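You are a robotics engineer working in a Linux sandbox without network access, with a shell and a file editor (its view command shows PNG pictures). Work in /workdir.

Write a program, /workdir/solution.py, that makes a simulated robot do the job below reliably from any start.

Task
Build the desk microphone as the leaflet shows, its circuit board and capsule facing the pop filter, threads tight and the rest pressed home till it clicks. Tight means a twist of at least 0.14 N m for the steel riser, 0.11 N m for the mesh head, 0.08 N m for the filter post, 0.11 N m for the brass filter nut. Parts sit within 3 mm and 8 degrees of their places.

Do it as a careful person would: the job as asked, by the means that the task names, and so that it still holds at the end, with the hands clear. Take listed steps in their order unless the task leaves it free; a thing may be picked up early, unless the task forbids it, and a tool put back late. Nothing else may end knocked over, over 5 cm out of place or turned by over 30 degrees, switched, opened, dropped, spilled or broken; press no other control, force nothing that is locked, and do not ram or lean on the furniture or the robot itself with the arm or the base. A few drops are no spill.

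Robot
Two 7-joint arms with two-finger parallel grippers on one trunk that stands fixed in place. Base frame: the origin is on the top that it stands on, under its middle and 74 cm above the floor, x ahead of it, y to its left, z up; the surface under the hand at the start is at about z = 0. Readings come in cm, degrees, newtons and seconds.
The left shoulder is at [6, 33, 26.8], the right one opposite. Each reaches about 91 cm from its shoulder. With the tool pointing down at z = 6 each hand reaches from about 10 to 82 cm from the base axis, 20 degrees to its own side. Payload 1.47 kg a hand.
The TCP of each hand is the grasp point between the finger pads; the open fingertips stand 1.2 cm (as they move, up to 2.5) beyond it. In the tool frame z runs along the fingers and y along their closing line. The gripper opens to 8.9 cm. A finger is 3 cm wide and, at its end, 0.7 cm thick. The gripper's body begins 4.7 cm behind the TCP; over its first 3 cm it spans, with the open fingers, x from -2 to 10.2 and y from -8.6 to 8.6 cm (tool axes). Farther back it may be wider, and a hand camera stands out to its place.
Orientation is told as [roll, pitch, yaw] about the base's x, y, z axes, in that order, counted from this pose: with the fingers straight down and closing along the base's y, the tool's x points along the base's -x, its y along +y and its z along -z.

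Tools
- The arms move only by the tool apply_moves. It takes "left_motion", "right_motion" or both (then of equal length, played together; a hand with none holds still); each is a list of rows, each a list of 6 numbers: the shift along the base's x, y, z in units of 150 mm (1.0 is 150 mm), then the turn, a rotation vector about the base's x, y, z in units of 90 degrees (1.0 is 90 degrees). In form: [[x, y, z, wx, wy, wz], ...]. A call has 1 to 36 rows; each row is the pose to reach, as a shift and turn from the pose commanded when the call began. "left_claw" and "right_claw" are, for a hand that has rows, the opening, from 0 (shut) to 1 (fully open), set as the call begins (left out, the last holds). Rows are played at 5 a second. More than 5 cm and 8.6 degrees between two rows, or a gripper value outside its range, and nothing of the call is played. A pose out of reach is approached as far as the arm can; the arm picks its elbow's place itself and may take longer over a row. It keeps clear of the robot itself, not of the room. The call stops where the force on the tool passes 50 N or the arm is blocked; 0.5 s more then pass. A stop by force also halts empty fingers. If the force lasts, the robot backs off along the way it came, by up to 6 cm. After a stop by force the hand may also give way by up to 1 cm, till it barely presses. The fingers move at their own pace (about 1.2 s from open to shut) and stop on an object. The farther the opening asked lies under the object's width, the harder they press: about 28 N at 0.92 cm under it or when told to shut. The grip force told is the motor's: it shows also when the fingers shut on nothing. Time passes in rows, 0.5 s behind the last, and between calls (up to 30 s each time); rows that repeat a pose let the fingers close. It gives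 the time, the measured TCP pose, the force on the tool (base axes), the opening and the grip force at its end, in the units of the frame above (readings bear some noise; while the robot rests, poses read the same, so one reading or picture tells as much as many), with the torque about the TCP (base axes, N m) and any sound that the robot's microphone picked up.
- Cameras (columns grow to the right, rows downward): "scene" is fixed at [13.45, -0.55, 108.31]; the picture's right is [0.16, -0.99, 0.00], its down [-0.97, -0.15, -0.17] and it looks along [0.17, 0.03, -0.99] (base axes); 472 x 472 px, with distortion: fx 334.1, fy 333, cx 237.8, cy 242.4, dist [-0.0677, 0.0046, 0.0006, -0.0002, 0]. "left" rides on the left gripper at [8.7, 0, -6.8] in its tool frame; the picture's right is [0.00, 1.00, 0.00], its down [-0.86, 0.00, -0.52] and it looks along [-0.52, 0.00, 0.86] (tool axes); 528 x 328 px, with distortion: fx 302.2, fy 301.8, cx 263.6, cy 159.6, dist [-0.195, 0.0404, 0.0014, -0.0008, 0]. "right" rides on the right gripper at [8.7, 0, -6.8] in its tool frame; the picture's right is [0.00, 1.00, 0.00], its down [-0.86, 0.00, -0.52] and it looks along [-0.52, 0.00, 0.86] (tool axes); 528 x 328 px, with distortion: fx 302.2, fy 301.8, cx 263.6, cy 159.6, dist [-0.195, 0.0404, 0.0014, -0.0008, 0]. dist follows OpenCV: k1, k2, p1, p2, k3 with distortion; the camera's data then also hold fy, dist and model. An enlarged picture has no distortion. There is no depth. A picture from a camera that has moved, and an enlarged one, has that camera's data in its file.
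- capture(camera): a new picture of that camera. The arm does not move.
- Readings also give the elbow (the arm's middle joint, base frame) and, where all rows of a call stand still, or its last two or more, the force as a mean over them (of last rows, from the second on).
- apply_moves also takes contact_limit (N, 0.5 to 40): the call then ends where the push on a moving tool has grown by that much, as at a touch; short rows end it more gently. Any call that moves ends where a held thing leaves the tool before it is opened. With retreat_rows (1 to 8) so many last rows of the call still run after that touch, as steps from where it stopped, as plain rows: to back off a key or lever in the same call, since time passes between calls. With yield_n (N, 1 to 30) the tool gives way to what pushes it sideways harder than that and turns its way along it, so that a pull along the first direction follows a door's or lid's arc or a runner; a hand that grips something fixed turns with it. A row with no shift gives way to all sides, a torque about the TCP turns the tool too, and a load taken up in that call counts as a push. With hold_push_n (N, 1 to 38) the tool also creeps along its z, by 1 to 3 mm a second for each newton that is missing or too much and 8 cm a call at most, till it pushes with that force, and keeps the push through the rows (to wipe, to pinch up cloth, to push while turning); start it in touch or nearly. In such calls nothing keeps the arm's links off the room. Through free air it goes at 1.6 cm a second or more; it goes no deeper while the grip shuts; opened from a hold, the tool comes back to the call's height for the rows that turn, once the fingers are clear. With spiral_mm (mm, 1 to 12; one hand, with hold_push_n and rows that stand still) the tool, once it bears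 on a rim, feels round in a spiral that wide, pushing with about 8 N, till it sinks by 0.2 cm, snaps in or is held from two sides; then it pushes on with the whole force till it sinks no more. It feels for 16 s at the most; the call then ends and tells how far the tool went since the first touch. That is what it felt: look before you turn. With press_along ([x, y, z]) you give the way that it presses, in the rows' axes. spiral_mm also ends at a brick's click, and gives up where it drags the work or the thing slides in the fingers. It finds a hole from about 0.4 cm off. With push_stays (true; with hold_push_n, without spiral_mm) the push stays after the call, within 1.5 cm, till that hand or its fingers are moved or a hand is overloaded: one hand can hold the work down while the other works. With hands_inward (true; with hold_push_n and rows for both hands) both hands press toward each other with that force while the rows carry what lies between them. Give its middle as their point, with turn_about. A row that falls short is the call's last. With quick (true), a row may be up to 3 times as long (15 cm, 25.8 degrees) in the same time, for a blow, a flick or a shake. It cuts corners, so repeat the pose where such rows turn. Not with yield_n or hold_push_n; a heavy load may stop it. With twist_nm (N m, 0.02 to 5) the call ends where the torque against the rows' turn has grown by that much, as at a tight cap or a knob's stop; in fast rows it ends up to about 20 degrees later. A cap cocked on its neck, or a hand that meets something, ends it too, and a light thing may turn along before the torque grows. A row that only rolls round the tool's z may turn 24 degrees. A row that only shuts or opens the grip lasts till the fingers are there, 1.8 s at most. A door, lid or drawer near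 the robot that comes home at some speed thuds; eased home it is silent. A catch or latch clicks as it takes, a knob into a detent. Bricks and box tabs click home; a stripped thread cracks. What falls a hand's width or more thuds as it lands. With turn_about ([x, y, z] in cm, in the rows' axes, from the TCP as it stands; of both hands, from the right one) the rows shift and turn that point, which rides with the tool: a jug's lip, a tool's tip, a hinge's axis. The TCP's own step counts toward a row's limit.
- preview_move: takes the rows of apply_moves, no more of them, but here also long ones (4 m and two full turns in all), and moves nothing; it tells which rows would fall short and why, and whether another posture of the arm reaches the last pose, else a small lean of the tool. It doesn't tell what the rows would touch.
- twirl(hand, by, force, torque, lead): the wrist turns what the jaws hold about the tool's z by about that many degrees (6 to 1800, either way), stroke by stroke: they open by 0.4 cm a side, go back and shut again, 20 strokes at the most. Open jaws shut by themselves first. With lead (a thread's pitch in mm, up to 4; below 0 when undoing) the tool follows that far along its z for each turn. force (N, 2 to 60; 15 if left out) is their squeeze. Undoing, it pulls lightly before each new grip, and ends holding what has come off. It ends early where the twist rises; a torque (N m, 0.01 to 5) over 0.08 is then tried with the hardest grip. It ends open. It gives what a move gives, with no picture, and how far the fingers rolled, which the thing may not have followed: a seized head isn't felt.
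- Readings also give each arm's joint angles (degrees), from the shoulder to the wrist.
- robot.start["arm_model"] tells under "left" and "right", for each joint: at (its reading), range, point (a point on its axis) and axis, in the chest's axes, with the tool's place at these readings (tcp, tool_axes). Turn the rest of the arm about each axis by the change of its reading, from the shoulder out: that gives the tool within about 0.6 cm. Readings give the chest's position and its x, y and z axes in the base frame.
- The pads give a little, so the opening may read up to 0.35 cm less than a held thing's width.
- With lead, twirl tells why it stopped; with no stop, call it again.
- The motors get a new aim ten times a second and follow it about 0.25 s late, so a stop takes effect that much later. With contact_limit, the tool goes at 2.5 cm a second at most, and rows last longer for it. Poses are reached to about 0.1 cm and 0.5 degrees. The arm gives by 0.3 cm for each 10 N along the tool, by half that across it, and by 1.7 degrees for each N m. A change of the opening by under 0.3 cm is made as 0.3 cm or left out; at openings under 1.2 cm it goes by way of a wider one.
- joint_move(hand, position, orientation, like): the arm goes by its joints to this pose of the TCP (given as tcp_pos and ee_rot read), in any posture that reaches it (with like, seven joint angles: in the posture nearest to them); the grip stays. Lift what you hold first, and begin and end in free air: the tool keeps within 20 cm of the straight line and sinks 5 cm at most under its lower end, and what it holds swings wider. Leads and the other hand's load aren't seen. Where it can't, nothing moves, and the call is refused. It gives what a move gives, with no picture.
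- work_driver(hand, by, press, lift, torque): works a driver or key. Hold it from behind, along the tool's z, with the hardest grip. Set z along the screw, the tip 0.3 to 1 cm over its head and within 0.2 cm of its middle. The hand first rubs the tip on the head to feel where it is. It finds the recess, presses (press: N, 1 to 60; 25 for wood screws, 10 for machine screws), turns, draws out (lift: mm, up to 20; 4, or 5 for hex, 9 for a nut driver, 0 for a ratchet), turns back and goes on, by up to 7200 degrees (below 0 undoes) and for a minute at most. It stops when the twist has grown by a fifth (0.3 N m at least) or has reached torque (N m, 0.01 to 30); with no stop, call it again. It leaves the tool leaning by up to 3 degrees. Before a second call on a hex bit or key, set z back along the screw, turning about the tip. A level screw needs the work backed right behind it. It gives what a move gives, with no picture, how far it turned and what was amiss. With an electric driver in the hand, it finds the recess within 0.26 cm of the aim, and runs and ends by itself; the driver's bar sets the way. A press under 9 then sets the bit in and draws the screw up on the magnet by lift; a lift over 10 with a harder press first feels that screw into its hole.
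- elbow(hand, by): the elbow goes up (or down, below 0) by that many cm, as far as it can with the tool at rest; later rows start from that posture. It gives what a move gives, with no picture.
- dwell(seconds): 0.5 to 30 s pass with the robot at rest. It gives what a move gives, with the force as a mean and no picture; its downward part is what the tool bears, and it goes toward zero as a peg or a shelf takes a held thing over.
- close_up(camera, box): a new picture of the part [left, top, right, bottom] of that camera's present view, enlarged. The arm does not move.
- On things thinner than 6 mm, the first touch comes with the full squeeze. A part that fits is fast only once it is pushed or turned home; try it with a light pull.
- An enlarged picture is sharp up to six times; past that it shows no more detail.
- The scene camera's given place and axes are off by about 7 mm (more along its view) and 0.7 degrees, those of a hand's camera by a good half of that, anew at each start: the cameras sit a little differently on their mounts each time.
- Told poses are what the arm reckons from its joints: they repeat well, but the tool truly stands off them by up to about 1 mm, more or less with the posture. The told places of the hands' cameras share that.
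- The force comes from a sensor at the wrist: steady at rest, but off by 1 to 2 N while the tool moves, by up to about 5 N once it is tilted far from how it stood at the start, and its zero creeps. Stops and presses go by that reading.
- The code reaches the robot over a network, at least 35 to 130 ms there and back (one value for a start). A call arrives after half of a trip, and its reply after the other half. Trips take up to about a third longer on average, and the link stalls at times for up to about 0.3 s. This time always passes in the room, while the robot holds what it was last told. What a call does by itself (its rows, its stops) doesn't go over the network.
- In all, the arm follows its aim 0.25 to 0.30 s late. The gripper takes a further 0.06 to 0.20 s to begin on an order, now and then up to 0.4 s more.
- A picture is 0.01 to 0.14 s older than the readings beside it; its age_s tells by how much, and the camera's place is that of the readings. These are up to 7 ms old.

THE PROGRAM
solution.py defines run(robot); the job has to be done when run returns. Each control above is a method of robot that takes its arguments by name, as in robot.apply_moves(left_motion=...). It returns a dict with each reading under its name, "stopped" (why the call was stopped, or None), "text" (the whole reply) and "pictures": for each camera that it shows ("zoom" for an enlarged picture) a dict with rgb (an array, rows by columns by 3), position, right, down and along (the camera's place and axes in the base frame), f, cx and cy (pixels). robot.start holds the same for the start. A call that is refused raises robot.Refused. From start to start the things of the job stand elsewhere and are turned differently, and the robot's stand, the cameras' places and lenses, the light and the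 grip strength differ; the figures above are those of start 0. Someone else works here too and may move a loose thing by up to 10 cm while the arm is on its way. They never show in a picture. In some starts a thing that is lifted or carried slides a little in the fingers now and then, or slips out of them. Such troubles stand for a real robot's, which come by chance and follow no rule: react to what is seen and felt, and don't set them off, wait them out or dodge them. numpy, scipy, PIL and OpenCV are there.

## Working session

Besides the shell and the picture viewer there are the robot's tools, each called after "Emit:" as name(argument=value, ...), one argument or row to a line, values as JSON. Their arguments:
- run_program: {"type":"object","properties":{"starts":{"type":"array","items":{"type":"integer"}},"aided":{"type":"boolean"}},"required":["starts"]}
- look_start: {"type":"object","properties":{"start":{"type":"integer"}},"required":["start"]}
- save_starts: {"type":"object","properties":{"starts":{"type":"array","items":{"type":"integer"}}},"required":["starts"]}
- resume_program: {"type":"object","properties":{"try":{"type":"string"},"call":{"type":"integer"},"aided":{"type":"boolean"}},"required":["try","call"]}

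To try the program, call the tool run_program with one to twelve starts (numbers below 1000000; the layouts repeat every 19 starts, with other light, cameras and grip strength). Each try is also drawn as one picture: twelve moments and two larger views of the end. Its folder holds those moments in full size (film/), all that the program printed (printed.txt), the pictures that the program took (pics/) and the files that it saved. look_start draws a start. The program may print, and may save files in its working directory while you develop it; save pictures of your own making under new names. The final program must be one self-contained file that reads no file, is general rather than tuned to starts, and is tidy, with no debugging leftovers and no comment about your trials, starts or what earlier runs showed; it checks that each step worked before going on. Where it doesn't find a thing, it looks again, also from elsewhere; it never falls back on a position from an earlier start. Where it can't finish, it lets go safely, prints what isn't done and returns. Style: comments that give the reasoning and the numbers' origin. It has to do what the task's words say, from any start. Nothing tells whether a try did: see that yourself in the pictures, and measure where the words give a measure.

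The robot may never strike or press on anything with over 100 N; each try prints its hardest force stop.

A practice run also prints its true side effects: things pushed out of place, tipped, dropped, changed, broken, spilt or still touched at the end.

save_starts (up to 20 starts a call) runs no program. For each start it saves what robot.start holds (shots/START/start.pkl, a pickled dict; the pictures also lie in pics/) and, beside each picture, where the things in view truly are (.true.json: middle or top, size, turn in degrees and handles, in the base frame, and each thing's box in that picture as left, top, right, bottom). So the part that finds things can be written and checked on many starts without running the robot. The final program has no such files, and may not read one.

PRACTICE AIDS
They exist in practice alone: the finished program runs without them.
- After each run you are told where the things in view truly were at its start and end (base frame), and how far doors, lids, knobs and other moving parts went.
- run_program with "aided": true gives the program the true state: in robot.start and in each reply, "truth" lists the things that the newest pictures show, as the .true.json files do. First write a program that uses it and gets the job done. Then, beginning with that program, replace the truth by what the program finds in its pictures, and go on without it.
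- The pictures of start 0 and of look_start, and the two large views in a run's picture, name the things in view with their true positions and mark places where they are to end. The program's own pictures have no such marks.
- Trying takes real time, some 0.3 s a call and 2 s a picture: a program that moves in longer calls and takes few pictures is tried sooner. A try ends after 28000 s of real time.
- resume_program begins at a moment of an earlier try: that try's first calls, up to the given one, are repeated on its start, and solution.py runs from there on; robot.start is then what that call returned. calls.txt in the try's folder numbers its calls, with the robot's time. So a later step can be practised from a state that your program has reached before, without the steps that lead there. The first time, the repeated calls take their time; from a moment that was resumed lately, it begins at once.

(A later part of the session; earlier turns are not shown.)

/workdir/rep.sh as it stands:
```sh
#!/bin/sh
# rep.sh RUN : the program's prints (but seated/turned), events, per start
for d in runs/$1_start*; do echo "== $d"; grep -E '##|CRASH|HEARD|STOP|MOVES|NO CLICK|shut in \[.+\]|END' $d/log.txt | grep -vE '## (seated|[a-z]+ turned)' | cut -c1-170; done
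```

```bash
cd /workdir && ./rep.sh 044 2>&1 | cut -c1-260
```

```text
== runs/044_start21
[397 679s]    MOVES ring [38.9, -48.4, 0.3] -> [41.9, -43.3, 0.3] tilt 0 take
[400 684s] ## Setback: the jaws missed the ring.
[409 691s] ## Setback: the ring has been moved.
[795 1364s]    MOVES filter [24.2, -11.2, 17.6] -> [24.9, -11.1, 17.6] tilt 1 build_in/square_filter
[852 1450s] END real 1665 s cpu 72 s 127 views
== runs/044_start22
[816 1408s]    MOVES filter [41.1, 4.6, 17.6] -> [42.1, 4.7, 17.7] tilt 1 build_in/square_filter
[865 1482s] END real 1676 s cpu 68 s 126 views
== runs/044_start23
[47 65s]    shut in ['head']
[231 393s]    STOP stopped in row 14 (right hand): the held thing left the tool; the commanded pose is now the measured one build_in/carry
[232 395s] ## Setback: the frame slipped out of the fingers.
[584 981s]    STOP stopped in row 5 (right hand): the held thing left the tool; the commanded pose is now the measured one build_in/carry
[585 984s] ## Setback: the post slipped out of the fingers.
[623 1062s] ## Setback: a move of the right arm was refused (row 1 steps farther than a row can; nothing moved).
[625 1064s]    MOVES foot [20.0, -4.0, 1.4] -> [25.2, -2.8, 1.4] tilt 0 search/withdraw
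[625 1064s]    MOVES board [21.8, -5.1, 11.8] -> [27.0, -4.1, 11.8] tilt 0 search/withdraw
[625 1064s]    MOVES sleeve [21.8, -5.1, 11.8] -> [27.0, -4.1, 11.8] tilt 0 search/withdraw
[625 1064s]    MOVES ring [21.9, -5.1, 14.9] -> [27.0, -4.1, 14.9] tilt 0 search/withdraw
[625 1064s]    MOVES riser [21.8, -5.1, 4.1] -> [27.0, -4.1, 4.1] tilt 0 search/withdraw
[625 1064s]    MOVES mount [21.8, -5.1, 6.9] -> [27.0, -4.1, 6.9] tilt 0 search/withdraw
[625 1064s]    MOVES frame [21.8, -5.1, 10.6] -> [27.0, -4.1, 10.6] tilt 0 search/withdraw
[625 1064s]    MOVES deck [21.8, -5.1, 15.3] -> [27.0, -4.1, 15.3] tilt 0 search/withdraw
[625 1064s]    MOVES capsule [21.8, -5.1, 17.8] -> [27.0, -4.1, 17.8] tilt 0 search/withdraw
[625 1064s]    MOVES head [21.8, -5.1, 17.9] -> [27.0, -4.1, 17.9] tilt 0 search/withdraw
[625 1064s]    MOVES post [13.0, -1.3, 9.1] -> [18.5, 0.3, 9.1] tilt 0 search/withdraw
[625 1064s]    HEARD heard: thud search/withdraw
[625 1064s]    STOP stopped in row 8 (right hand): the held thing left the tool; the commanded pose is now the measured one search/withdraw
[721 1237s] ## Setback: the post has been moved.
[790 1338s] ## Setback: the post has been moved.
[857 1441s] ## Setback: the post has been moved.
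[928 1555s] ## Setback: the post isn't where it was.
[1006 1672s] ## Setback: the post isn't where it was.
[1079 1783s] ## Setback: the post isn't where it was.
[1153 1894s] ## Setback: the post has been moved.
[1222 2002s] ## Setback: the post has been moved.
[1288 2108s] ## Setback: the post has been moved.
[1358 2218s] ## Setback: the post isn't where it was.
[1435 2332s] ## Setback: the post isn't where it was.
[1510 2443s] ## Setback: the post isn't where it was.
[1586 2570s] ## Setback: the post isn't where it was.
[1661 2690s] ## Setback: the post isn't where it was.
[1736 2807s] ## Setback: the post isn't where it was.
[1809 2926s] ## Setback: the post has been moved.
[1878 3041s] ## Setback: the post has been moved.
[1948 3163s] ## Setback: the post has been moved.
[1948 3163s] ## Not done: the post could not be built in.
[1949 3168s] END real 3664 s cpu 544 s 941 views
== runs/044_start26
[392 636s]    STOP stopped in row 5 (right hand): the held thing left the tool; the commanded pose is now the measured one build_in/carry
[393 638s] ## Setback: the capsule slipped out of the fingers.
[673 1126s] ## Setback: the nut lies otherwise than it seemed.
[842 1390s]    MOVES filter [34.0, 14.8, 17.6] -> [34.7, 14.4, 17.6] tilt 1 build_in/square_filter
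[892 1465s] END real 1716 s cpu 73 s 136 views
== runs/044_start27
[259 435s] ## Setback: the frame lies otherwise than it seemed.
[490 789s]    STOP stopped in row 24 (right hand): the held thing left the tool; the commanded pose is now the measured one build_in/carry
[491 791s] ## Setback: the ring slipped out of the fingers.
[627 1032s]    STOP stopped in row 5 (left hand): the held thing left the tool; the commanded pose is now the measured one build_in/carry
[628 1034s] ## Setback: the post has shifted in the fingers.
[930 1547s]    MOVES filter [35.6, 5.3, 17.6] -> [35.4, 4.7, 17.7] tilt 1 build_in/square_filter
[984 1624s] END real 1843 s cpu 99 s 151 views
== runs/044_start29
[67 86s] ## Setback: the right arm can't take the riser that way.
[70 98s] ## Setback: the left arm can't take the riser that way.
[73 106s] ## Setback: the right arm can't take the riser that way.
[102 154s] ## Setback: the ring has been moved.
[340 541s]    STOP stopped in row 23 (left hand): the held thing left the tool; the commanded pose is now the measured one build_in/carry
[341 543s] ## Setback: the sleeve slipped out of the fingers.
[459 732s] ## Not done: the sleeve can't be found.
[460 738s] END real 888 s cpu 97 s 148 views
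== runs/044_start30
[180 299s]    MOVES frame [47.3, 5.3, 2.0] -> [37.3, 5.0, 1.9] tilt 90 take
[183 303s] ## Setback: the jaws missed the frame.
[193 316s] ## Setback: the frame has been moved.
[807 1360s]    MOVES filter [11.6, 11.0, 17.1] -> [11.9, 10.8, 17.1] tilt 10 build_in/run_down
[931 1554s]    MOVES filter [12.4, 9.8, 17.7] -> [11.1, 10.6, 17.7] tilt 1 build_in/square_filter
[982 1627s] END real 1882 s cpu 86 s 136 views
== runs/044_start31
[45 62s]    shut in ['capsule', 'head']
[497 791s]    STOP stopped in row 7 (right hand): the held thing left the tool; the commanded pose is now the measured one build_in/carry
[498 794s] ## Setback: the head slipped out of the fingers.
[584 962s]    STOP stopped in row 5 (right hand): the held thing left the tool; the commanded pose is now the measured one build_in/carry
[585 964s] ## Setback: the post has shifted in the fingers.
[873 1426s]    MOVES filter [33.7, -9.5, 17.6] -> [33.6, -10.2, 17.7] tilt 1 build_in/square_filter
[924 1500s] END real 1789 s cpu 76 s 138 views
== runs/044_start34
[849 1413s] END real 1679 s cpu 68 s 121 views
== runs/044_start35
[296 510s]    MOVES deck [33.0, -26.8, 1.4] -> [38.1, -23.4, 1.4] tilt 0 take
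[299 514s] ## Setback: the jaws missed the deck.
[310 531s] ## Setback: the deck has been moved.
[448 759s] ## Setback: a move of the right arm was refused (it found no way there; nothing moved).
[569 993s]    STOP stopped in row 7 (right hand): the held thing left the tool; the commanded pose is now the measured one build_in/carry
[570 995s] ## Setback: the post has shifted in the fingers.
[860 1474s]    MOVES filter [27.9, -7.9, 17.6] -> [27.4, -8.3, 17.7] tilt 1 build_in/square_filter
[911 1552s] END real 1766 s cpu 67 s 134 views
== runs/044_start36
[229 384s] ## Setback: the right arm can't take the board that way.
[596 1022s]    STOP stopped in row 22 (right hand): the held thing left the tool; the commanded pose is now the measured one build_in/carry
[597 1024s] ## Setback: the filter slipped out of the fingers.
[803 1353s]    MOVES filter [29.4, 10.1, 17.6] -> [30.4, 10.1, 17.6] tilt 1 build_in/square_filter
[865 1446s] END real 1717 s cpu 64 s 123 views
== runs/044_start37
[73 132s]    shut in ['head']
[76 150s] ## Setback: the left arm can't take the head that way.
[78 154s] ## Setback: the left arm can't take the head that way.
[871 1547s]    MOVES filter [25.6, -0.9, 17.6] -> [26.4, -1.1, 17.7] tilt 1 build_in/square_filter
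[929 1636s] END real 1823 s cpu 82 s 142 views
```

```bash
cd /workdir && cat src/n_run.py src/l_work.py
```

```text
# ======================================================================================
# The job.
# ======================================================================================
def hindrances(bench, part):
    """The part itself, and then the parts near it or near its seat, the nearest first."""
    places = np.array([part.centre(), apply(bench.foot.T, [*STEPS[part.name].xy, 0])])
    spans = {other: cdist([other.centre()], places).min() - other.height for other in bench.loose if other.T is not None}
    return sorted((other for other in spans if spans[other] < 18), key=lambda other: (other is not part, spans[other]))


def set_aside(bench, part):
    """Puts a part down on a free spot, upright if it can be turned on the way. Returns whether there is a way to."""
    for wary, grips in product((25, 5)[:1 + bool(part.shunned)], (next_grips, shifting_grips)):
        plan = plan_taking(bench, part, grips, bench_goals, wary)
        if plan:
            take(bench, plan)
            put_down(bench, plan.hand)
            return True
    return False


def advance(bench, part, cleared):
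    """Does the next thing that the part needs: it is built in, or turned upright, or room is made for that."""
    ready = part.tilt() < 5
    plan = plan_taking(bench, part, next_grips, seat_goals if ready else bench_goals)
    if plan:
        take(bench, plan)
        return (build_in if ready else put_down)(bench, plan.hand)
    for other in hindrances(bench, part):
        if cleared.count(other) < (3 if other is part else 1) and set_aside(bench, other):
            return cleared.append(other)
    raise GiveUp(f'there is no way to take the {part.name}')


def shut_in(bench):
    """The parts that the growing microphone would leave no room to take."""
    later, found = copy.copy(bench), []
    later.foot, later.loose, later.seats = copy.copy(bench.foot), list(bench.loose), {}
    for part in bench.loose:
        if part.T is not None and later.seats and np.linalg.norm(part.centre() - bench.foot.centre()) < 22 \
                and not plan_taking(later, part, next_grips, bench_goals):
            found.append(part)
        later.built_in(part)
    return found


def attempt(bench, part, action):
    """Does something with a part, from a known state: the hands empty, and the part and the foot in sight."""
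    try:
        for hand in bench.hands:
            if hand.load:
                put_down(bench, hand)
        bench.search()
        for needed in (bench.foot, part):
            if needed.T is None:
                raise GiveUp(f"the {needed.name} can't be found")
        action()
        return True
    except Setback as setback:
        print(f'Setback: {setback}.')
        return False


def work_on(bench, part):
    cleared = []
    for _ in range(20):
        attempt(bench, part, lambda: advance(bench, part, cleared))
        if part in bench.seats:
            return
    raise GiveUp(f'the {part.name} could not be built in')


def leave(bench):
    """Sets down whatever is still held, and takes both hands away."""
    for hand in bench.hands:
        with suppress(Setback):
            if hand.load:
                lower(hand, hand.height)
                let_go(hand, hand.load, 1.6)
        with suppress(Setback):
            bench.park(hand)


def run(robot):
    bench = Bench(robot)
    try:
        bench.survey()
        bench.search()
        for part in shut_in(bench) if bench.foot.T is not None else ():
            any(attempt(bench, part, lambda: set_aside(bench, part)) for _ in range(6))
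        for part in list(bench.loose):
            work_on(bench, part)
    except (GiveUp, Setback) as reason:
        print(f'Not done: {reason}.')
    leave(bench)
# ======================================================================================
# Taking, carrying and putting down.
# ======================================================================================
def take(bench, plan):
    try:
        grasp(bench, plan)
    except Setback as setback:
        plan.part.upsets += isinstance(setback, Moved)
        if not isinstance(setback, Moved) or plan.part.upsets % 3 == 0:
            plan.part.shunned.append((plan.hand, plan.grip.T))      # the next attempt takes another grip
        raise


def grasp(bench, plan):
    """Goes down to the part, looking at it from high and from close by, and shuts the jaws on it."""
    part, hand = plan.part, plan.hand
    bench.ready(hand)
    hand.jump(plan.descent[0], plan.q)
    there = plan.descent[1:] + plan.approach
    if not (hand.can_follow(there) and any(hand.can_follow(there + poses + goal[1:]) for poses, goal in plan.onward)):
        raise Setback(f"the {hand.side} arm can't take the {part.name} that way")
    bench.check(hand)
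    hand.follow(plan.descent[1:] + plan.descent[-1:], plan.opening)
    bench.check(hand)
    if not bench.confirm(hand, part, bench.loose):
        part.lose()
        raise Moved(f"the {part.name} isn't where it was")
    grip = min(plan.grips(part), key=lambda grip: sum(apart(grip.T, plan.grip.T) / np.array([1, 10])), default=None)
    if grip is None or not alike(grip.T, plan.grip.T, 1.5, 15) or abs(grip.width - plan.grip.width) > 0.4:
        raise Moved(f'the {part.name} lies otherwise than it seemed')
    over = shifted(grip.T, plan.back)
    if not is_clear([over] + way(over, grip.T), hand_shape(hand.opening), bench.things(hand, [part]), -0.15):
        raise Setback(f'the {part.name} is too close to something')
    hand.follow(through(hand.T, over))
    if hand.go(grip.T, step=0.5, contact_limit=5) and not alike(hand.T, grip.T, 0.3, 3):
        hand.go(over)
        raise Setback(f'the hand met something on its way to the {part.name}')
    G = inv(hand.T) @ part.T
    G[1, 3] = (inv(grip.T) @ part.T)[1, 3]      # the jaws centre it
    hand.jaws(0)
    if not -0.45 < hand.opening - grip.width < 0.25:    # the pads give a little
        hand.jaws(plan.opening)
        hand.go(over)
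        raise Setback(f'the jaws missed the {part.name}')
    hand.load = Load(part, G, hand.opening, grip.R)


def carry(bench, hand, goals):
    """Brings the held part to the first of the goals that it can, and returns that goal."""
    for poses, goal in carry_ways(bench, hand, hand.q, hand.T, hand.load, goals(bench, hand, hand.load)):
        if hand.can_follow(poses + goal[1:]):
            hand.follow(poses + poses[-1:])
            return goal
    raise NoWay(f'there is no way to carry the {hand.load.part.name}')


def let_go(hand, load, slack):
    """Opens the jaws and lifts them off the part."""
    hand.load = None
    top = apply(hand.T @ load.G, load.part.corners)[:, 2].max() + 0.5       # the fingers may have slid down it
    hand.jaws(load.width + slack)
    hand.rise(top + 1 - headroom(hand.T, hand_shape(hand.opening)), step=1.0)


def lower(hand, by):
    """Lowers the held part, by so much at most, till what is under it is felt."""
    zero, lowest = hand.force, shifted(hand.T, -by * Z)
    for _ in range(3):      # the sensor's noise may end the way down early
        if not hand.go(lowest, step=0.12, contact_limit=2.5) or (hand.force - zero)[2] > 1.5:
            break
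    hand.ease(zero)


def put_down(bench, hand):
    """Sets the held part onto a free spot; if it hasn't been lifted yet and can't be, it stays where it is."""
    part = hand.load.part
    try:
        goal = carry(bench, hand, bench_goals)[-1]
    except NoWay:
        if not alike(hand.T @ hand.load.G, part.T, 0.3, 5):
            raise
        part.shunned.append((hand, hand.T))
    else:
        lower(hand, hand.height - goal[2, 3] + 0.8)
        part.T, part.merit, part.shunned = part.righted(goal @ hand.load.G), 0.0, []
        if all(abs(part.T[2, 2] - rest[2, 2]) > 0.03 for rest in part.rests):
            part.lose()     # it will tip over into one of its rests
    let_go(hand, hand.load, 1.6)
```

```bash
cd /workdir && awk -F'[][ ]' '$2>=570 && $2<=730' runs/044_start23/log.txt | cut -c1-220; echo; awk -F'[][ ]' '$2>=612 && $2<=627' runs/044_start23/detail.txt | cut -c1-260
```

```text
[579 973s]    confirm post True 3 1.22 [ 0.05 -0.19 -0.  ] tilt 0.1/0
[582 980s]    taken w 1.36 [ 0.02 -0.1  -0.  ] tilt 0.1/0
[584 981s]    STOP stopped in row 5 (right hand): the held thing left the tool; the commanded pose is now the measured one build_in/carry
[585 984s] ## Setback: the post slipped out of the fingers.
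[591 991s]    identify [ 40. -21.] post 1.15 [-0.13  0.27  0.  ] tilt 0.0/0
[591 991s] TAKE post right next_grips at [ 38.5 -20.5  12.4] yaw -160 lean 0 w 1.35/3.15
[598 998s]    confirm post True 3 1.23 [ 0.07 -0.13 -0.  ] tilt 0.1/0
[601 1005s]    taken w 1.36 [ 0.08 -0.13 -0.12] tilt 0.1/0
[605 1015s]    foot 0.76 [0.2  0.11 0.16] tilt 0.1/0 yaw -0.3
[606 1015s]    held 0.50 [ 0.09  0.09 -0.75] tilt 0.4/1 -> [-0.13  0.05  0.36] tilt 0.7/1
[607 1015s]    target 0.36 [0.23 0.2  0.13]
[613 1040s]    inserted True in 4 calls; z -0.45 [-0.24  0.1   0.41] tilt 0.6/0
[623 1062s] ## Setback: a move of the right arm was refused (row 1 steps farther than a row can; nothing moved).
[625 1064s]    MOVES foot [20.0, -4.0, 1.4] -> [25.2, -2.8, 1.4] tilt 0 search/withdraw
[625 1064s]    MOVES board [21.8, -5.1, 11.8] -> [27.0, -4.1, 11.8] tilt 0 search/withdraw
[625 1064s]    MOVES sleeve [21.8, -5.1, 11.8] -> [27.0, -4.1, 11.8] tilt 0 search/withdraw
[625 1064s]    MOVES ring [21.9, -5.1, 14.9] -> [27.0, -4.1, 14.9] tilt 0 search/withdraw
[625 1064s]    MOVES riser [21.8, -5.1, 4.1] -> [27.0, -4.1, 4.1] tilt 0 search/withdraw
[625 1064s]    MOVES mount [21.8, -5.1, 6.9] -> [27.0, -4.1, 6.9] tilt 0 search/withdraw
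[625 1064s]    MOVES frame [21.8, -5.1, 10.6] -> [27.0, -4.1, 10.6] tilt 0 search/withdraw
[625 1064s]    MOVES deck [21.8, -5.1, 15.3] -> [27.0, -4.1, 15.3] tilt 0 search/withdraw
[625 1064s]    MOVES capsule [21.8, -5.1, 17.8] -> [27.0, -4.1, 17.8] tilt 0 search/withdraw
[625 1064s]    MOVES head [21.8, -5.1, 17.9] -> [27.0, -4.1, 17.9] tilt 0 search/withdraw
[625 1064s]    MOVES post [13.0, -1.3, 9.1] -> [18.5, 0.3, 9.1] tilt 0 search/withdraw
[625 1064s]    HEARD heard: thud search/withdraw
[625 1064s]    STOP stopped in row 8 (right hand): the held thing left the tool; the commanded pose is now the measured one search/withdraw
[630 1069s]    confirm foot False 1 1.28 [ 4.41 -0.94  2.84] tilt 0.1/0 yaw 2.7
[631 1069s]    identify [17.  7.] None
[632 1069s]    identify [29. -2.] None
[637 1083s]    confirm foot False 1 1.28 [ 4.41 -0.95  2.85] tilt 0.1/0 yaw 2.7
[641 1093s]    identify [29. -2.] None
[645 1102s]    identify [29. -2.] None
[649 1110s]    confirm foot False 1 1.28 [-4.58  0.9  -2.58] tilt 0.1/0 yaw 2.7
[650 1110s]    identify [74.  5.] None
[654 1117s]    confirm foot False 1 1.28 [-4.57  0.94 -2.57] tilt 0.1/0 yaw 2.7
[661 1130s]    identify [ 4. 18.] None
[665 1139s]    confirm foot False 1 1.28 [ 4.4  -0.92  2.87] tilt 0.1/0 yaw 2.7
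[666 1139s]    identify [29. -2.] None
[670 1151s]    confirm foot False 1 1.28 [ 4.4  -0.95  2.86] tilt 0.1/0 yaw 2.7
[674 1161s]    confirm foot False 1 1.28 [ 4.41 -0.91  2.85] tilt 0.1/0 yaw 2.7
[675 1161s]    identify [17.  7.] None
[676 1161s]    identify [29. -2.] None
[680 1172s]    confirm foot False 1 1.28 [ 4.41 -0.92  2.85] tilt 0.1/0 yaw 2.7
[681 1172s]    identify [55. 18.] None
[682 1172s]    identify [34. 67.] None
[686 1182s]    identify [ 69. -52.] None
[687 1182s]    identify [29. -2.] None
[688 1182s]    identify [64. 47.] None
[692 1193s]    identify [29. -2.] None
[693 1193s]    identify [ 16. -12.] None
[697 1202s]    confirm foot False 1 1.28 [ 4.41 -0.92  2.84] tilt 0.1/0 yaw 2.7
[698 1202s]    identify [29. -4.] None
[699 1202s]    identify [ 28. -38.] None
[700 1202s]    identify [55. -3.] None
[703 1208s]    identify [33. -4.] None
[704 1208s]    identify [ 70. -53.] None
[708 1218s]    identify [28.  2.] None
[709 1218s]    identify [59. 32.] None
[710 1218s]    identify [55.  8.] None
[713 1224s]    identify [33. -4.] None
[714 1224s]    identify [ 69. -25.] post 0.79 [ 48.42 -23.37  -8.13] tilt 93.8/0
[715 1224s]    identify [ 69. -22.] None
[715 1224s] TAKE post right shifting_grips at [ 65.6 -21.3   2.6] yaw -52 lean 0 w 1.30/3.10
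[721 1237s]    confirm post False 1 0.79 [-48.01  24.3    7.83] tilt 93.8/0
[721 1237s] ## Setback: the post has been moved.
[724 1242s]    identify [29. -2.] None
[727 1245s]    confirm foot False 1 1.28 [-4.58  0.91 -2.57] tilt 0.1/0 yaw 2.7

[612 1038s] insert a r 6 {'hold_push_n': 8, 'spiral_mm': 3} [13.12 -1.03 15.03] [  0.6  -1.1 -20.7] F [0.3 1.7 0.5] tz 0.03 w 1.36 | [13.1, -1.0, 9.1] 81.0 0 stopped in row 6 (right hand): it sank and bears again, or is held fro
[613 1040s] insert a r 3 {} [13.12 -1.03 15.03] [  0.5  -1.1 -20.7] F [0.2 1.7 0.2] tz 0.02 w 1.36 | [13.1, -1.0, 9.1] 81.0 0 
[614 1041s] build_in a r 3 {} [13.12 -1.   15.03] [  0.4  -1.2 -20.7] F [ 1.3 -1.  -1.7] tz 0.03 w 1.36 | [13.1, -1.0, 9.1] 81.0 0 
[615 1047s] run_down a r 26 {'hold_push_n': 3, 'twist_nm': 0.05} [13.39 -0.64 15.02] [   0.3   -1.6 -170.1] F [-11.8   6.5   0.3] tz 0.05 w 1.36 | [13.3, -0.6, 9.1] -68.0 0 
[616 1049s] regrip a r 1 {'right_claw': 0.27} [13.39 -0.66 15.06] [   0.2   -1.6 -170. ] F [0.1 1.2 0. ] tz 0.03 w 2.4 | [13.3, -0.6, 9.1] -68.0 0 
[617 1052s] regrip a r 11 {} [13.88 -1.41 14.13] [  0.4   0.5 -21.2] F [ 0.   0.7 -0.1] tz 0.03 w 2.4 | [13.2, -0.9, 9.1] 22.0 0 
[618 1053s] regrip a r 1 {'right_claw': 0.0} [13.94 -1.26 14.23] [  0.6   0.5 -21.3] F [0.9 4.2 0.1] tz 0.02 w 1.4 | [13.2, -0.9, 9.1] 23.0 0 
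[619 1056s] run_down a r 9 {'hold_push_n': 3, 'twist_nm': 0.15} [12.44 -0.92 14.16] [   0.1    0.1 -170.1] F [-13.5   5.7   3.6] tz 0.11 w 1.4 | [13.3, -0.7, 9.1] -126.0 0 
[620 1058s] regrip a r 1 {'right_claw': 0.27} [12.42 -0.91 14.15] [   0.1    0.1 -170.1] F [-0.2  0.8  0.5] tz 0.03 w 2.4 | [13.2, -0.7, 9.1] -126.0 0 
[621 1061s] regrip a r 12 {} [14.03 -1.27 14.08] [  0.3   0.3 -21.2] F [ 0.   1.1 -0.1] tz 0.04 w 2.4 | [13.0, -1.3, 9.1] 24.0 0 
[622 1062s] regrip a r 1 {'right_claw': 0.0} [13.91 -1.6  14.03] [ -0.4   0.3 -21. ] F [-2.8 -7.4  3.8] tz 0.09 w 1.4 | [13.0, -1.3, 9.1] 24.0 0 
[623 1062s] apply_moves REFUSED row 1 steps farther than a row can; nothing moved
[623 1062s] ## Setback: a move of the right arm was refused (row 1 steps farther than a row can; nothing moved).
[625 1064s] withdraw a r 9 {} [21.83 -1.24 35.33] [  0.8   0.2 -21.5] F [ 0.3  0.5 -0.3] tz 0.03 w 0.0 | [18.5, 0.3, 9.1] 23.0 0 stopped in row 8 (right hand): the held thing left the tool; the comma heard: thud
[626 1065s] withdraw a r 1 {} [22.   -1.65 36.01] [  0.3  -0.1 -20.9] F [-0.3  0.8 -0.1] tz 0.03 w 0.0 | [18.5, 0.3, 9.1] 23.0 0 
[627 1067s] search a r 1 {'right_claw': 1.0} [21.99 -1.64 36.  ] [  0.3  -0.1 -20.9] F [-0.5  0.8 -0.1] tz 0.03 w 8.88 | [18.5, 0.3, 9.1] 23.0 0 
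```

```bash
cd /workdir && awk -F'[][ ]' '$2>=330' runs/044_start29/log.txt | cut -c1-200; echo; awk -F'[][ ]' '$2>=60 && $2<=104' runs/044_start29/log.txt | cut -c1-200; grep preview runs/044_start29/detail.txt | cut -c1-300
```

```text
[335 528s]    confirm sleeve True 8 1.37 [-0.11  0.02  0.  ] tilt 0.0/0
[338 536s]    taken w 4.0 [ 0.07  0.04 -0.03] tilt 0.3/0
[340 541s]    STOP stopped in row 23 (left hand): the held thing left the tool; the commanded pose is now the measured one build_in/carry
[341 543s] ## Setback: the sleeve slipped out of the fingers.
[347 551s]    identify [26. 20.] head 1.48 [10.6  31.23  0.65] tilt 180.0/90
[348 551s]    identify [ 15. -12.] None
[361 584s]    identify [ 15. -11.] None
[370 603s]    identify [ 17. -42.] None
[374 611s]    identify [ 15. -12.] None
[375 611s]    identify [53. 66.] None
[378 614s]    identify [ 15. -12.] None
[379 614s]    identify [50. 55.] None
[382 620s]    identify [ 17. -11.] None
[383 620s]    identify [ 67. -44.] None
[387 631s]    identify [ 15. -11.] None
[388 631s]    identify [ 47. -41.] None
[389 631s]    identify [ 36. -33.] None
[392 639s]    identify [ 67. -50.] None
[393 639s]    identify [ 44. -37.] None
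[394 639s]    identify [52.  8.] None
[395 639s]    identify [24. 27.] None
[399 651s]    identify [56.  7.] None
[404 660s]    identify [70.  3.] None
[408 671s]    identify [ 15. -11.] None
[409 671s]    identify [ 18. -71.] None
[410 671s]    identify [ 48. -57.] None
[411 671s]    identify [56. 33.] None
[415 683s]    identify [47. 58.] None
[418 686s]    identify [75. 21.] None
[419 686s]    identify [73. 27.] None
[420 686s]    identify [60. -8.] None
[421 686s]    identify [43. 64.] None
[422 686s]    identify [73. 29.] None
[428 702s]    identify [ 66. -48.] None
[429 702s]    identify [52.  8.] None
[430 702s]    identify [40. 22.] None
[433 706s]    identify [ 42. -70.] None
[434 706s]    identify [ 66. -47.] None
[435 706s]    identify [25. 20.] None
[436 706s]    identify [53.  8.] None
[439 713s]    identify [14. -9.] None
[440 713s]    identify [ 16. -42.] None
[441 713s]    identify [ 58. -57.] None
[442 713s]    identify [ 30. -73.] None
[445 720s]    identify [ 43. -36.] None
[446 720s]    identify [ 53. -70.] None
[447 720s]    identify [ 41. -14.] None
[448 720s]    identify [ 58. -50.] None
[449 720s]    identify [32. -9.] None
[452 726s]    identify [74. -3.] None
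[453 726s]    identify [61.  7.] None
[454 726s]    identify [ 18. -11.] None
[457 732s]    identify [ 15. -11.] None
[458 732s]    identify [ 17. -42.] None
[459 732s]    identify [  4. -14.] None
[459 732s] ## Not done: the sleeve can't be found.
[460 738s] FINAL riser [-0.  0. -0.] t0; mount [-0.  0.  0.] t0; frame [-0.  0.  0.] t0 y-1; board [-0.  0.  0.] t0 y-1; sleeve [-14.6  -6.8  -9.3] t0; deck [ 35.5   8.  -13.9] t0; capsule [ 34.4  25.
[460 738s] END real 888 s cpu 97 s 148 views

[64 77s]    calibrate right False [-0.43 -0.28  0.78] [-0.01  0.85 -0.27] [-0.03  0.  ]
[65 77s]    shut in []
[65 77s] TAKE riser right next_grips at [16.6 26.2  3. ] yaw -159 lean 24 w 2.20/4.00
[67 86s] ## Setback: the right arm can't take the riser that way.
[67 86s] TAKE riser left next_grips at [16.8 26.3  3. ] yaw -159 lean 30 w 2.20/4.00
[70 98s] ## Setback: the left arm can't take the riser that way.
[70 98s] TAKE riser right shifting_grips at [16.6 26.2  3. ] yaw 21 lean 20 w 2.20/4.00
[73 106s] ## Setback: the right arm can't take the riser that way.
[73 106s] TAKE riser right shifting_grips at [16.5 26.3  2.8] yaw -249 lean 20 w 5.00/6.80
[78 113s]    identify [ 4. 63.] None
[81 117s]    confirm frame True 1 0.96 [ 0.31 -0.2  -0.06] tilt 90.0/90
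[82 117s]    confirm riser True 12 0.98 [ 0.31 -0.1  -0.12] tilt 90.0/90
[85 125s]    taken w 5.0 [ 0.25  0.06 -0.07] tilt 90.0/90
[93 147s]    put down ['[-0.4  0.5  0. ] tilt 90.0/90[ 50. -18.   1.]']
[93 147s] TAKE riser right next_grips at [ 50.1 -18.    3. ] yaw -158 lean 24 w 2.20/4.00
[101 154s]    confirm riser True 1 0.91 [ 0.17  0.1  -0.  ] tilt 90.0/90
[102 154s]    confirm ring True 1 1.44 [-0.04  0.47 -0.  ] tilt 0.0/0
[102 154s] ## Setback: the ring has been moved.
[102 154s] TAKE riser right next_grips at [ 50.7 -18.5   3. ] yaw -158 lean 24 w 2.20/4.00
[67 86s] preview 7: the arm would meet the other arm; short by 1.8 cm and 2.0 degrees; no clear posture reaches the last pose from here; it does with the tool turned by [25.0, 10.0, -12.0] degrees about the base axes)
[70 98s] preview the arm would meet the robot's body; short by 1.7 cm and 0.0 degrees; no clear posture reaches the last pose from here; it does with the tool turned by [24.0, 10.0, -15.0] degrees about the base axes)
[73 106s] preview the arm would meet the robot's body; short by 0.6 cm and 0.0 degrees; no clear posture reaches the last pose from here; it does with the tool turned by [26.0, 10.0, -10.0] degrees about the base axes)
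```

```bash
cd /workdir && cat src/j_bench.py src/f_find.py
```

```text
# ======================================================================================
# The bench: what is known to stand where, and the looking that keeps this true.
# ======================================================================================
LEAST_MERIT = 0.65      # see recognise: a true reading scores 0.75 or more,
SURE_MERIT = 1.1        # and a false one less than this

# Camera places, and the tool's yaw and pitch, for the left hand; the right one mirrors them. At a pitch of 31
# the camera looks straight down. The first looks back along the leaflet's slope; the first three together
# show all of the bench ahead; the others show it again with the fingers elsewhere, and behind the arm's column.
LOOKOUTS = [((70, 22, 46), 180, 10), ((42, 48, 56), 180, 31), ((24, 20, 56), 0, 31), ((44, 4, 48), 180, 31),
            ((16, 60, 50), 0, 31), ((32, 46, 48), 0, 31), ((56, 42, 48), 180, 31), ((20, 4, 48), 0, 31), ((62, 12, 52), 180, 31)]


def thickness(mask):
    """For each pixel of a mask, its distance from the mask's border."""
    return cv2.distanceTransform(mask.astype(np.uint8), cv2.DIST_L2, 5)


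def patches_of(mask):
    count, labels = cv2.connectedComponents(mask.astype(np.uint8))
    areas = np.bincount(labels.ravel())
    return (labels == k for k in range(1, count) if areas[k] > 20)


class Bench:
    def __init__(self, robot):
        self.hands = [Hand(robot, side) for side in ('left', 'right')]
        self.foot = Part('foot')
        self.loose = [Part(name) for name in ORDER[1:]]
        self.seats = {}         # the parts that are built in, with their poses in the foot's axes
        self.clutter = Clutter()

    def unheld(self, parts):
        return [part for part in parts if not any(hand.load and hand.load.part is part for hand in self.hands)]

    def standing(self):
        return [part for part in self.unheld([self.foot] + self.loose) if part.T is not None]

    def missing(self):
        return [part for part in [self.foot] + self.loose if part.T is None and part.last_seen is not None]

    def foot_yaw(self):
        return heading(self.foot.T[:3, 0])

    def built_in(self, part):
        self.loose.remove(part)
        self.seats[part] = pose([*STEPS[part.name].xy, STEPS[part.name].home])
        self.foot.solids = self.foot.solids + moved(part.solids, self.seats[part])

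    def things(self, hand, without=()):
        """What this hand has to keep clear of while the other one is parked."""
        places = [(part, part.T) for part in self.standing()]
        places += [(part, self.foot.T @ seat) for part, seat in self.seats.items() if self.foot.T is not None]
        found = [balls(apply(T, part.cloud), 0.15) for part, T in places if part not in without]
        for each in self.hands:
            base = each.chain.shoulder * [1, 1, 0]      # the robot keeps 7 cm from an arm's flange, 6 from its column
            found += [balls([base], 7.0), rod(base, each.chain.shoulder, 6.0)]
            if each is not hand:
                joints = each.chain.forward(each.rest[1])[0]
                found += [rod(joints[1], joints[3], 8), rod(joints[3], joints[6], 8)]
        return np.vstack(found + [MAST, self.clutter.balls])

    # ---- moves of an empty hand
    def withdraw(self, hand):
        if hand.height < HIGH - 1:
            ways = ways_up(hand.chain, hand.q, hand.T, hand_shape(hand.opening, hand.load), self.things(hand))
            poses = next((poses for poses, _ in ways if hand.can_follow(poses)), None)
            if poses:
                return hand.follow(poses)
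            try:
                hand.rise(HIGH - hand.height)
            except Setback:     # the robot's own body is in the way, so draw the hand in first
                hand.go(shifted(hand.T, 0.3 * (hand.stance(0)[0] - hand.T)[:3, 3]), contact_limit=5)
                raise
        return None

    def park(self, hand):
        if not hand.parked:
            self.withdraw(hand)
            hand.jump(*hand.rest)
            hand.parked = True

    def ready(self, hand):
        """Parks the other hand, and lifts this one to where it may swing."""
        for other in self.hands:
            if other is not hand:
                self.park(other)
        self.withdraw(hand)
        if hand.opening < FULL_OPENING - 0.5:
            hand.jaws(FULL_OPENING)     # out of the camera's way

    # ---- looking
    def survey(self):
        """Both cameras are calibrated and look the whole bench over."""
        for hand in self.hands:
            hand.rise(max(0, HIGH + 4 - hand.height))
        for hand in self.hands:
            calibrated = False
            for lookout in LOOKOUTS[:3]:
                if self.go_to_lookout(hand, *lookout):
                    calibrated = calibrated or hand.calibrate()
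                    self.look(hand)

    def search(self):
        """Looks for what is missing, first near where it was last seen, then everywhere and more closely."""
        for eager in (False, True):
            left = [(hand, *lookout) for hand in self.hands for lookout in (LOOKOUTS if eager else LOOKOUTS[1:5])]
            while left and self.missing():
                near = self.missing()[0].last_seen
                left.sort(key=lambda item: np.linalg.norm((np.multiply(item[1], [1, item[0].outward, 1]) - near)[:2]))
                hand = left[0][0]
                if self.go_to_lookout(*left.pop(0)):
                    self.look(hand, eager)
        for part in self.missing():
            part.last_seen = None

    def go_to_lookout(self, hand, place, yaw, pitch):
        """Returns whether the hand got there."""
        R = tool_axes(yaw, pitch)
        T = pose(np.multiply(place, [1, hand.outward, 1]) - R @ TOLD_MOUNT[:3, 3], R)
        self.ready(hand)
        with suppress(Setback):
            hand.jump(T, hand.postures(T)[0])
        return alike(hand.T, T, 1.5, 5)

    def look(self, hand, eager=False):
        """Checks the known parts in a wide picture, and examines whatever else stands on the bench."""
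        view = hand.view()
        scale = view.scale(view.at_height(view.centre, 0))
        colours = Colours(view, hand.cast, scale)
        for part in self.standing():
            core = thickness(view.cover(part.solids, part.T)) > 0.45 * scale
            if core.any() and view.shows(view.project(apply(part.T, part.corners))).mean() > 0.7 \
                    and not self.behind_column(view.eye, part.centre()):
                bare = colours.bench[core].mean()       # polished steel may mirror the bench, so look closer
                if bare > 0.15 and not self.confirm(hand, part, [part]) and (bare > 0.6 or part.name in HUES):
                    part.lose()
        examined = np.zeros_like(view.blocked)
        while True:
            known = np.any([view.cover(part.solids, part.T, 0.6 * scale) for part in self.standing()] + [0 * examined], 0)
            blob, parts = self.next_blob(view, colours, scale, known, examined, eager)
            if blob is None:
                break
            rows, columns = np.nonzero(blob)
            low, high = np.array([columns.min(), rows.min()]), np.array([columns.max(), rows.max()])
            outline = [view.at_height(pixel, 0) for pixel in (low, high, (low[0], high[1]), (high[0], low[1]))]
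            spread = np.clip(max(high - low) / scale / 2 - 1.5, 1.0, 4.0)
            found = self.identify(hand, parts, outline, view.at_height((low + high) / 2, 0), spread)
            taken = view.cover(found.solids, found.T, 1.2 * scale) if found else blob
            examined |= taken if (taken & blob & ~examined).any() else blob
        # Small patches amid the bench are parts and their shadows; they hide no clutter.
        free = colours.bench | known
        for patch in patches_of(~free & ~view.blocked):
            if patch.sum() < 60 * scale ** 2 and not (patch[[0, -1]].any() or patch[:, [0, -1]].any()):
                free |= patch
        self.clutter.carve(view, thickness(free | view.blocked) > 0.4 * scale,
                           thickness(~(colours.pale | view.blocked)) > 3.5 * scale)     # its drawings are narrower

    def behind_column(self, eye, point):
        """Whether an arm's column hides the point. It mirrors the bench, and so would pass for that."""
        line = np.linspace(eye, point, 30)
        columns = [hand.chain.shoulder[:2] for hand in self.hands]
        return cdist(line[line[:, 2] < 36, :2], columns).min() < 7

    def next_blob(self, view, colours, scale, known, examined, eager):
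        """The unexplained patch that is most likely a part, and the parts that it could be."""
        unknown = ~(colours.bench | view.blocked | known)
        core = thickness(unknown) > 3.6 * scale        # only the foot is thicker than 7 cm
        best = 0.25 if eager else 0.75, None, None
        if self.foot.T is None:
            for patch in patches_of(core & ~examined):
                if 12 < patch.sum() / scale ** 2 < 120 and self.in_reach(view, patch):
                    return thickness(~patch) < 3.6 * scale, [self.foot]
        whole = thickness(np.pad(~view.blocked, 1))[1:-1, 1:-1] > 2
        for patch in patches_of(unknown & ~examined & (thickness(~core) > 4.2 * scale)):
            if 1.2 < patch.sum() / scale ** 2 < 110 and (colours.evidence[patch] > 0.9).sum() > 0.3 * scale ** 2 \
                    and (eager or whole[patch].all()) and self.in_reach(view, patch):
                around = thickness(~patch)
                alone = (colours.bench | known)[(around > 0.3 * scale) & (around < 1.0 * scale)].mean()
                best = max(best, (alone, patch, self.unheld(self.loose)), key=lambda item: item[0])
        return best[1:] if best[2] else (None, None)

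    def in_reach(self, view, patch):
        p = view.at_height(np.argwhere(patch).mean(0)[::-1], 0)
        return 0 < p[0] < 76 and abs(p[1]) < 72 and all(np.linalg.norm((p - hand.chain.shoulder)[:2]) > 7 for hand in self.hands)

    def identify(self, hand, parts, outline, at, spread, expected=None):
        """Which of the parts stands within this outline, going by an enlarged picture; its pose is noted."""
        view = hand.view(outline, 1.8)
        for other in self.standing():
            if other is not expected:
                view.blocked |= view.cover(other.solids, other.T, 0.15 * view.scale(at))
        for merit, part, T in recognise(parts, view, hand.cast, at, spread, expected):
            if merit > LEAST_MERIT and (part.T is None or part is expected or merit > np.clip(part.merit - 0.1, 0.85, SURE_MERIT)):
                part.T, part.merit = T, merit
                return part
        return None

    def confirm(self, hand, part, rivals):
        """Measures a known part anew. Returns whether it is still there, and isn't one of its rivals after all."""
        eye, centre = hand.T @ hand.mount[:, 3], part.centre()
        at = centre + (centre - eye[:3]) * centre[2] / (eye[2] - centre[2])     # the bench right behind it
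        return self.identify(hand, rivals, apply(part.T, part.corners), at, 1.2, part) is part

    def check(self, hand):
        """Looks whether everything still stands as it did when the move under way was planned."""
        before = [(part, part.centre()) for part in self.standing()]
        self.look(hand)
        for part, centre in before:
            if part.T is None or np.linalg.norm(part.centre() - centre) > 1.2:
                raise Moved(f'the {part.name} has been moved')


# ======================================================================================
# Telling the parts from the bench, and from each other.
# ======================================================================================
BENCH_TINT = np.array([-0.42, -0.19])   # the blue mat's log(R/B) and log(G/B) under white light


def tint_of(rgb, blur):
    logs = np.log(cv2.GaussianBlur(rgb.astype(np.float32), (0, 0), blur) + 6)
    return logs[..., :2] - logs[..., 2:]


def colour_cast(view):
    """By how much this camera and the light shift all colours; the mat fills most of a wide picture."""
    tint = tint_of(view.rgb, 3)[view.rgb[..., 2] > 60]
    return np.median(tint[tint[:, 0] < np.percentile(tint[:, 0], 10) + 0.2], 0) - BENCH_TINT


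class Colours:
    """What a picture's pixels show, at about the given number of pixels per cm."""

    def __init__(self, view, cast, scale, shrink=1.0):
        self.shrink = shrink
        rgb, blocked = (cv2.resize(a, None, fx=shrink, fy=shrink, interpolation=cv2.INTER_AREA)
                        for a in (view.rgb, view.blocked.astype(np.uint8)))
        tint = tint_of(rgb, 0.8) - cast
        strength, hue = np.linalg.norm(tint, axis=2), np.degrees(np.arctan2(tint[..., 1], tint[..., 0])) % 360
        vivid = (strength > 0.35) & (blocked == 0)
        self.hues = {'red': vivid & ((hue < 16) | (hue > 320)), 'orange': vivid & (hue > 14) & (hue < 35),
                     'yellow': vivid & (hue > 33) & (hue < 65), 'green': vivid & (hue > 80) & (hue < 175),
                     'blue': vivid & (hue > 195) & (hue < 230) & (strength > 0.72)}
        # The bench is a wide stretch that is blue and without edges. Shade keeps its tint.
        off = np.linalg.norm(tint - BENCH_TINT, axis=2)
        light = np.log(cv2.GaussianBlur(rgb.astype(np.float32).mean(2), (0, 0), 1.0) + 10)
        smooth = np.hypot(cv2.Sobel(light, -1, 1, 0), cv2.Sobel(light, -1, 0, 1)) / 8 < 0.04
        plain = ((off < 0.24) & smooth & (blocked == 0)).astype(np.uint8)
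        _, labels, stats, _ = cv2.connectedComponentsWithStats(plain, connectivity=4)
        wide = stats[:, cv2.CC_STAT_AREA] > 14 * scale ** 2      # more than fits inside the ring
        wide[0] = False
        self.bench = wide[labels] | ((cv2.dilate(wide[labels].astype(np.uint8), disc(1)) > 0) & (off < 0.24))
        # Evidence of a thing, from -1 to 1. Sharp shadows and mirrored blue say next to nothing.
        usual = np.median(light[self.bench]) if self.bench.any() else 0
        self.pale = (light > usual - 0.1) & ~(self.bench | self.hues['yellow'] | self.hues['orange'])     # paper: 0.35 over
        sure = np.maximum((off - 0.12) / 0.15, (light - usual - 0.2) / 0.15)
        shade = np.clip((usual - light - 0.15) / 0.5, 0, 0.7)
        self.evidence = np.where(self.bench, shade - 1, np.clip(sure, 0.25, 1)).astype(np.float32) * (blocked == 0)

    def place(self, patches):
        return [(patch + 0.5) * self.shrink - 0.5 for patch in patches]

    def suits(self, name, mask):
        """Whether the pixels under the mask have the colours of that part."""
        shares = {hue: where[mask].mean() for hue, where in self.hues.items()}
        hue, least = HUES.get(name, (None, 0))
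        foreign = sum(share for other, share in shares.items() if other not in (hue, 'blue'))     # steel mirrors blue
        return shares.get(hue, 0) >= least and foreign < (0.25 if hue is None else 0.35 + shares[hue])


def stencil(patches, shape, rim):
    """1 inside a shape and -0.5 in a rim around it: a thing must fill it and end with it."""
    inside = paint(patches, shape)
    return (1.5 * inside - 0.5 * cv2.dilate(inside, disc(rim))).astype(np.float32)


def guesses(part, view, colours, at, spread):
    """Poses within spread of the point at whose outlines match the picture best."""
    scale = view.scale(at) * colours.shrink
    rim, slack = max(2, round(0.35 * scale)), int(spread * scale) + 1
    border = int(part.size * scale * 1.5) + slack + rim
    evidence = cv2.copyMakeBorder(colours.evidence, *[border] * 4, cv2.BORDER_CONSTANT, value=0)
    found = []
    for k, rest in enumerate(part.rests):
        upright = abs(rest[2, 2]) > 0.999
        span = PERIOD.get(part.name, 360 * (part.name in ROLLS)) if upright else 360
        for yaw in np.arange(0, span or 1, 10 if part.size > 9 else 15):
            R = rot(Z, yaw) @ rest
            rise = part.centre(part.resting(R, at))[2]
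            below = view.at_height(view.project(at), rise) * [1, 1, 0] + Z * at[2]
            T = part.resting(R, below)
            patches = colours.place(view.outline(part.solids, T))
            low = np.floor(np.vstack(patches).min(0)).astype(int) - rim - 1
            size = np.ceil(np.vstack(patches).max(0)).astype(int) + rim + 2 - low
            (left, top), (right, bottom) = low + border - slack, low + size + border + slack
            if min(left, top) < 0 or right > evidence.shape[1] or bottom > evidence.shape[0]:
                continue
            shape = stencil([patch - low for patch in patches], size[::-1], rim)
            _, merit, _, best = cv2.minMaxLoc(cv2.matchTemplate(evidence[top:bottom, left:right], shape, cv2.TM_CCORR))
            middle = part.centre(T)
            move = view.at_height(view.project(middle) + (np.array(best) - slack) / colours.shrink, middle[2]) - middle
            found.append((merit, merit / np.abs(shape).sum(), k, yaw, shifted(T, move)))
    found.sort(key=lambda guess: -guess[0])
    kept = []
    for merit, share, k, yaw, T in found:
        if share > 0.25 and merit > 0.7 * found[0][0] and len(kept) < 8 \
                and all(k != k2 or abs(wrap(yaw - yaw2)) > 25 for k2, yaw2, _ in kept) \
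                and sum(k == k2 for k2, _, _ in kept) < 4:
            kept.append((k, yaw, T))
    return [T for _, _, T in kept]


def edges_of(solids, view, others=()):
    """What fit_edges needs to draw a shape for this view, with a point for every five pixels."""
    return view, lambda T: visible_edges(solids, T, view.eye, max(0.08, 5 / view.scale(T[:3, 3])), others)


def on_bench(part, T):
    """The ways in which a resting part can differ from the pose T."""
    lying = abs(T[2, 2]) < 0.999
    turns = [15 * Z * (lying or part.name in ROLLS), 15 * T[:3, 2] * (lying and part.name == 'frame')]
    return freedom([X, Y], turns)


def recognise(parts, view, cast, at, spread, expected=None):
    """The (merit, part, pose) of every reading of what this picture shows near the point at."""
    def covered(part, T):
        return paint(colours.place(view.outline(part.solids, T)), colours.bench.shape)

    readings = []
    shrink = min(1.0, (7 if min(part.size for part in parts) < 16 else 3) / view.scale(at))
    colours = Colours(view, cast, view.scale(at) * shrink, shrink)
    for part in parts:
        tries = [T for T in guesses(part, view, colours, at, spread) if colours.suits(part.name, covered(part, T) > 0)]
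        for T in tries + [part.T] * (part is expected):
            sight = edges_of(part.solids, view)
            T = settle(sight, T, (X, Y), 0.7, Z, 20 * (part.name in ROLLS or abs(T[2, 2]) < 0.999))
            T, support = fit_edges([sight], T, on_bench(part, T))
            inside = covered(part, T)
            rim = cv2.dilate(inside, disc(3)) > cv2.dilate(inside, disc(1))
            if inside.any() and rim.any():
                contrast = (colours.evidence[inside > 0].mean() - colours.evidence[rim].mean()) / 2
                readings.append((support + contrast, part, T))
    return sorted(readings, key=lambda reading: -reading[0])
```

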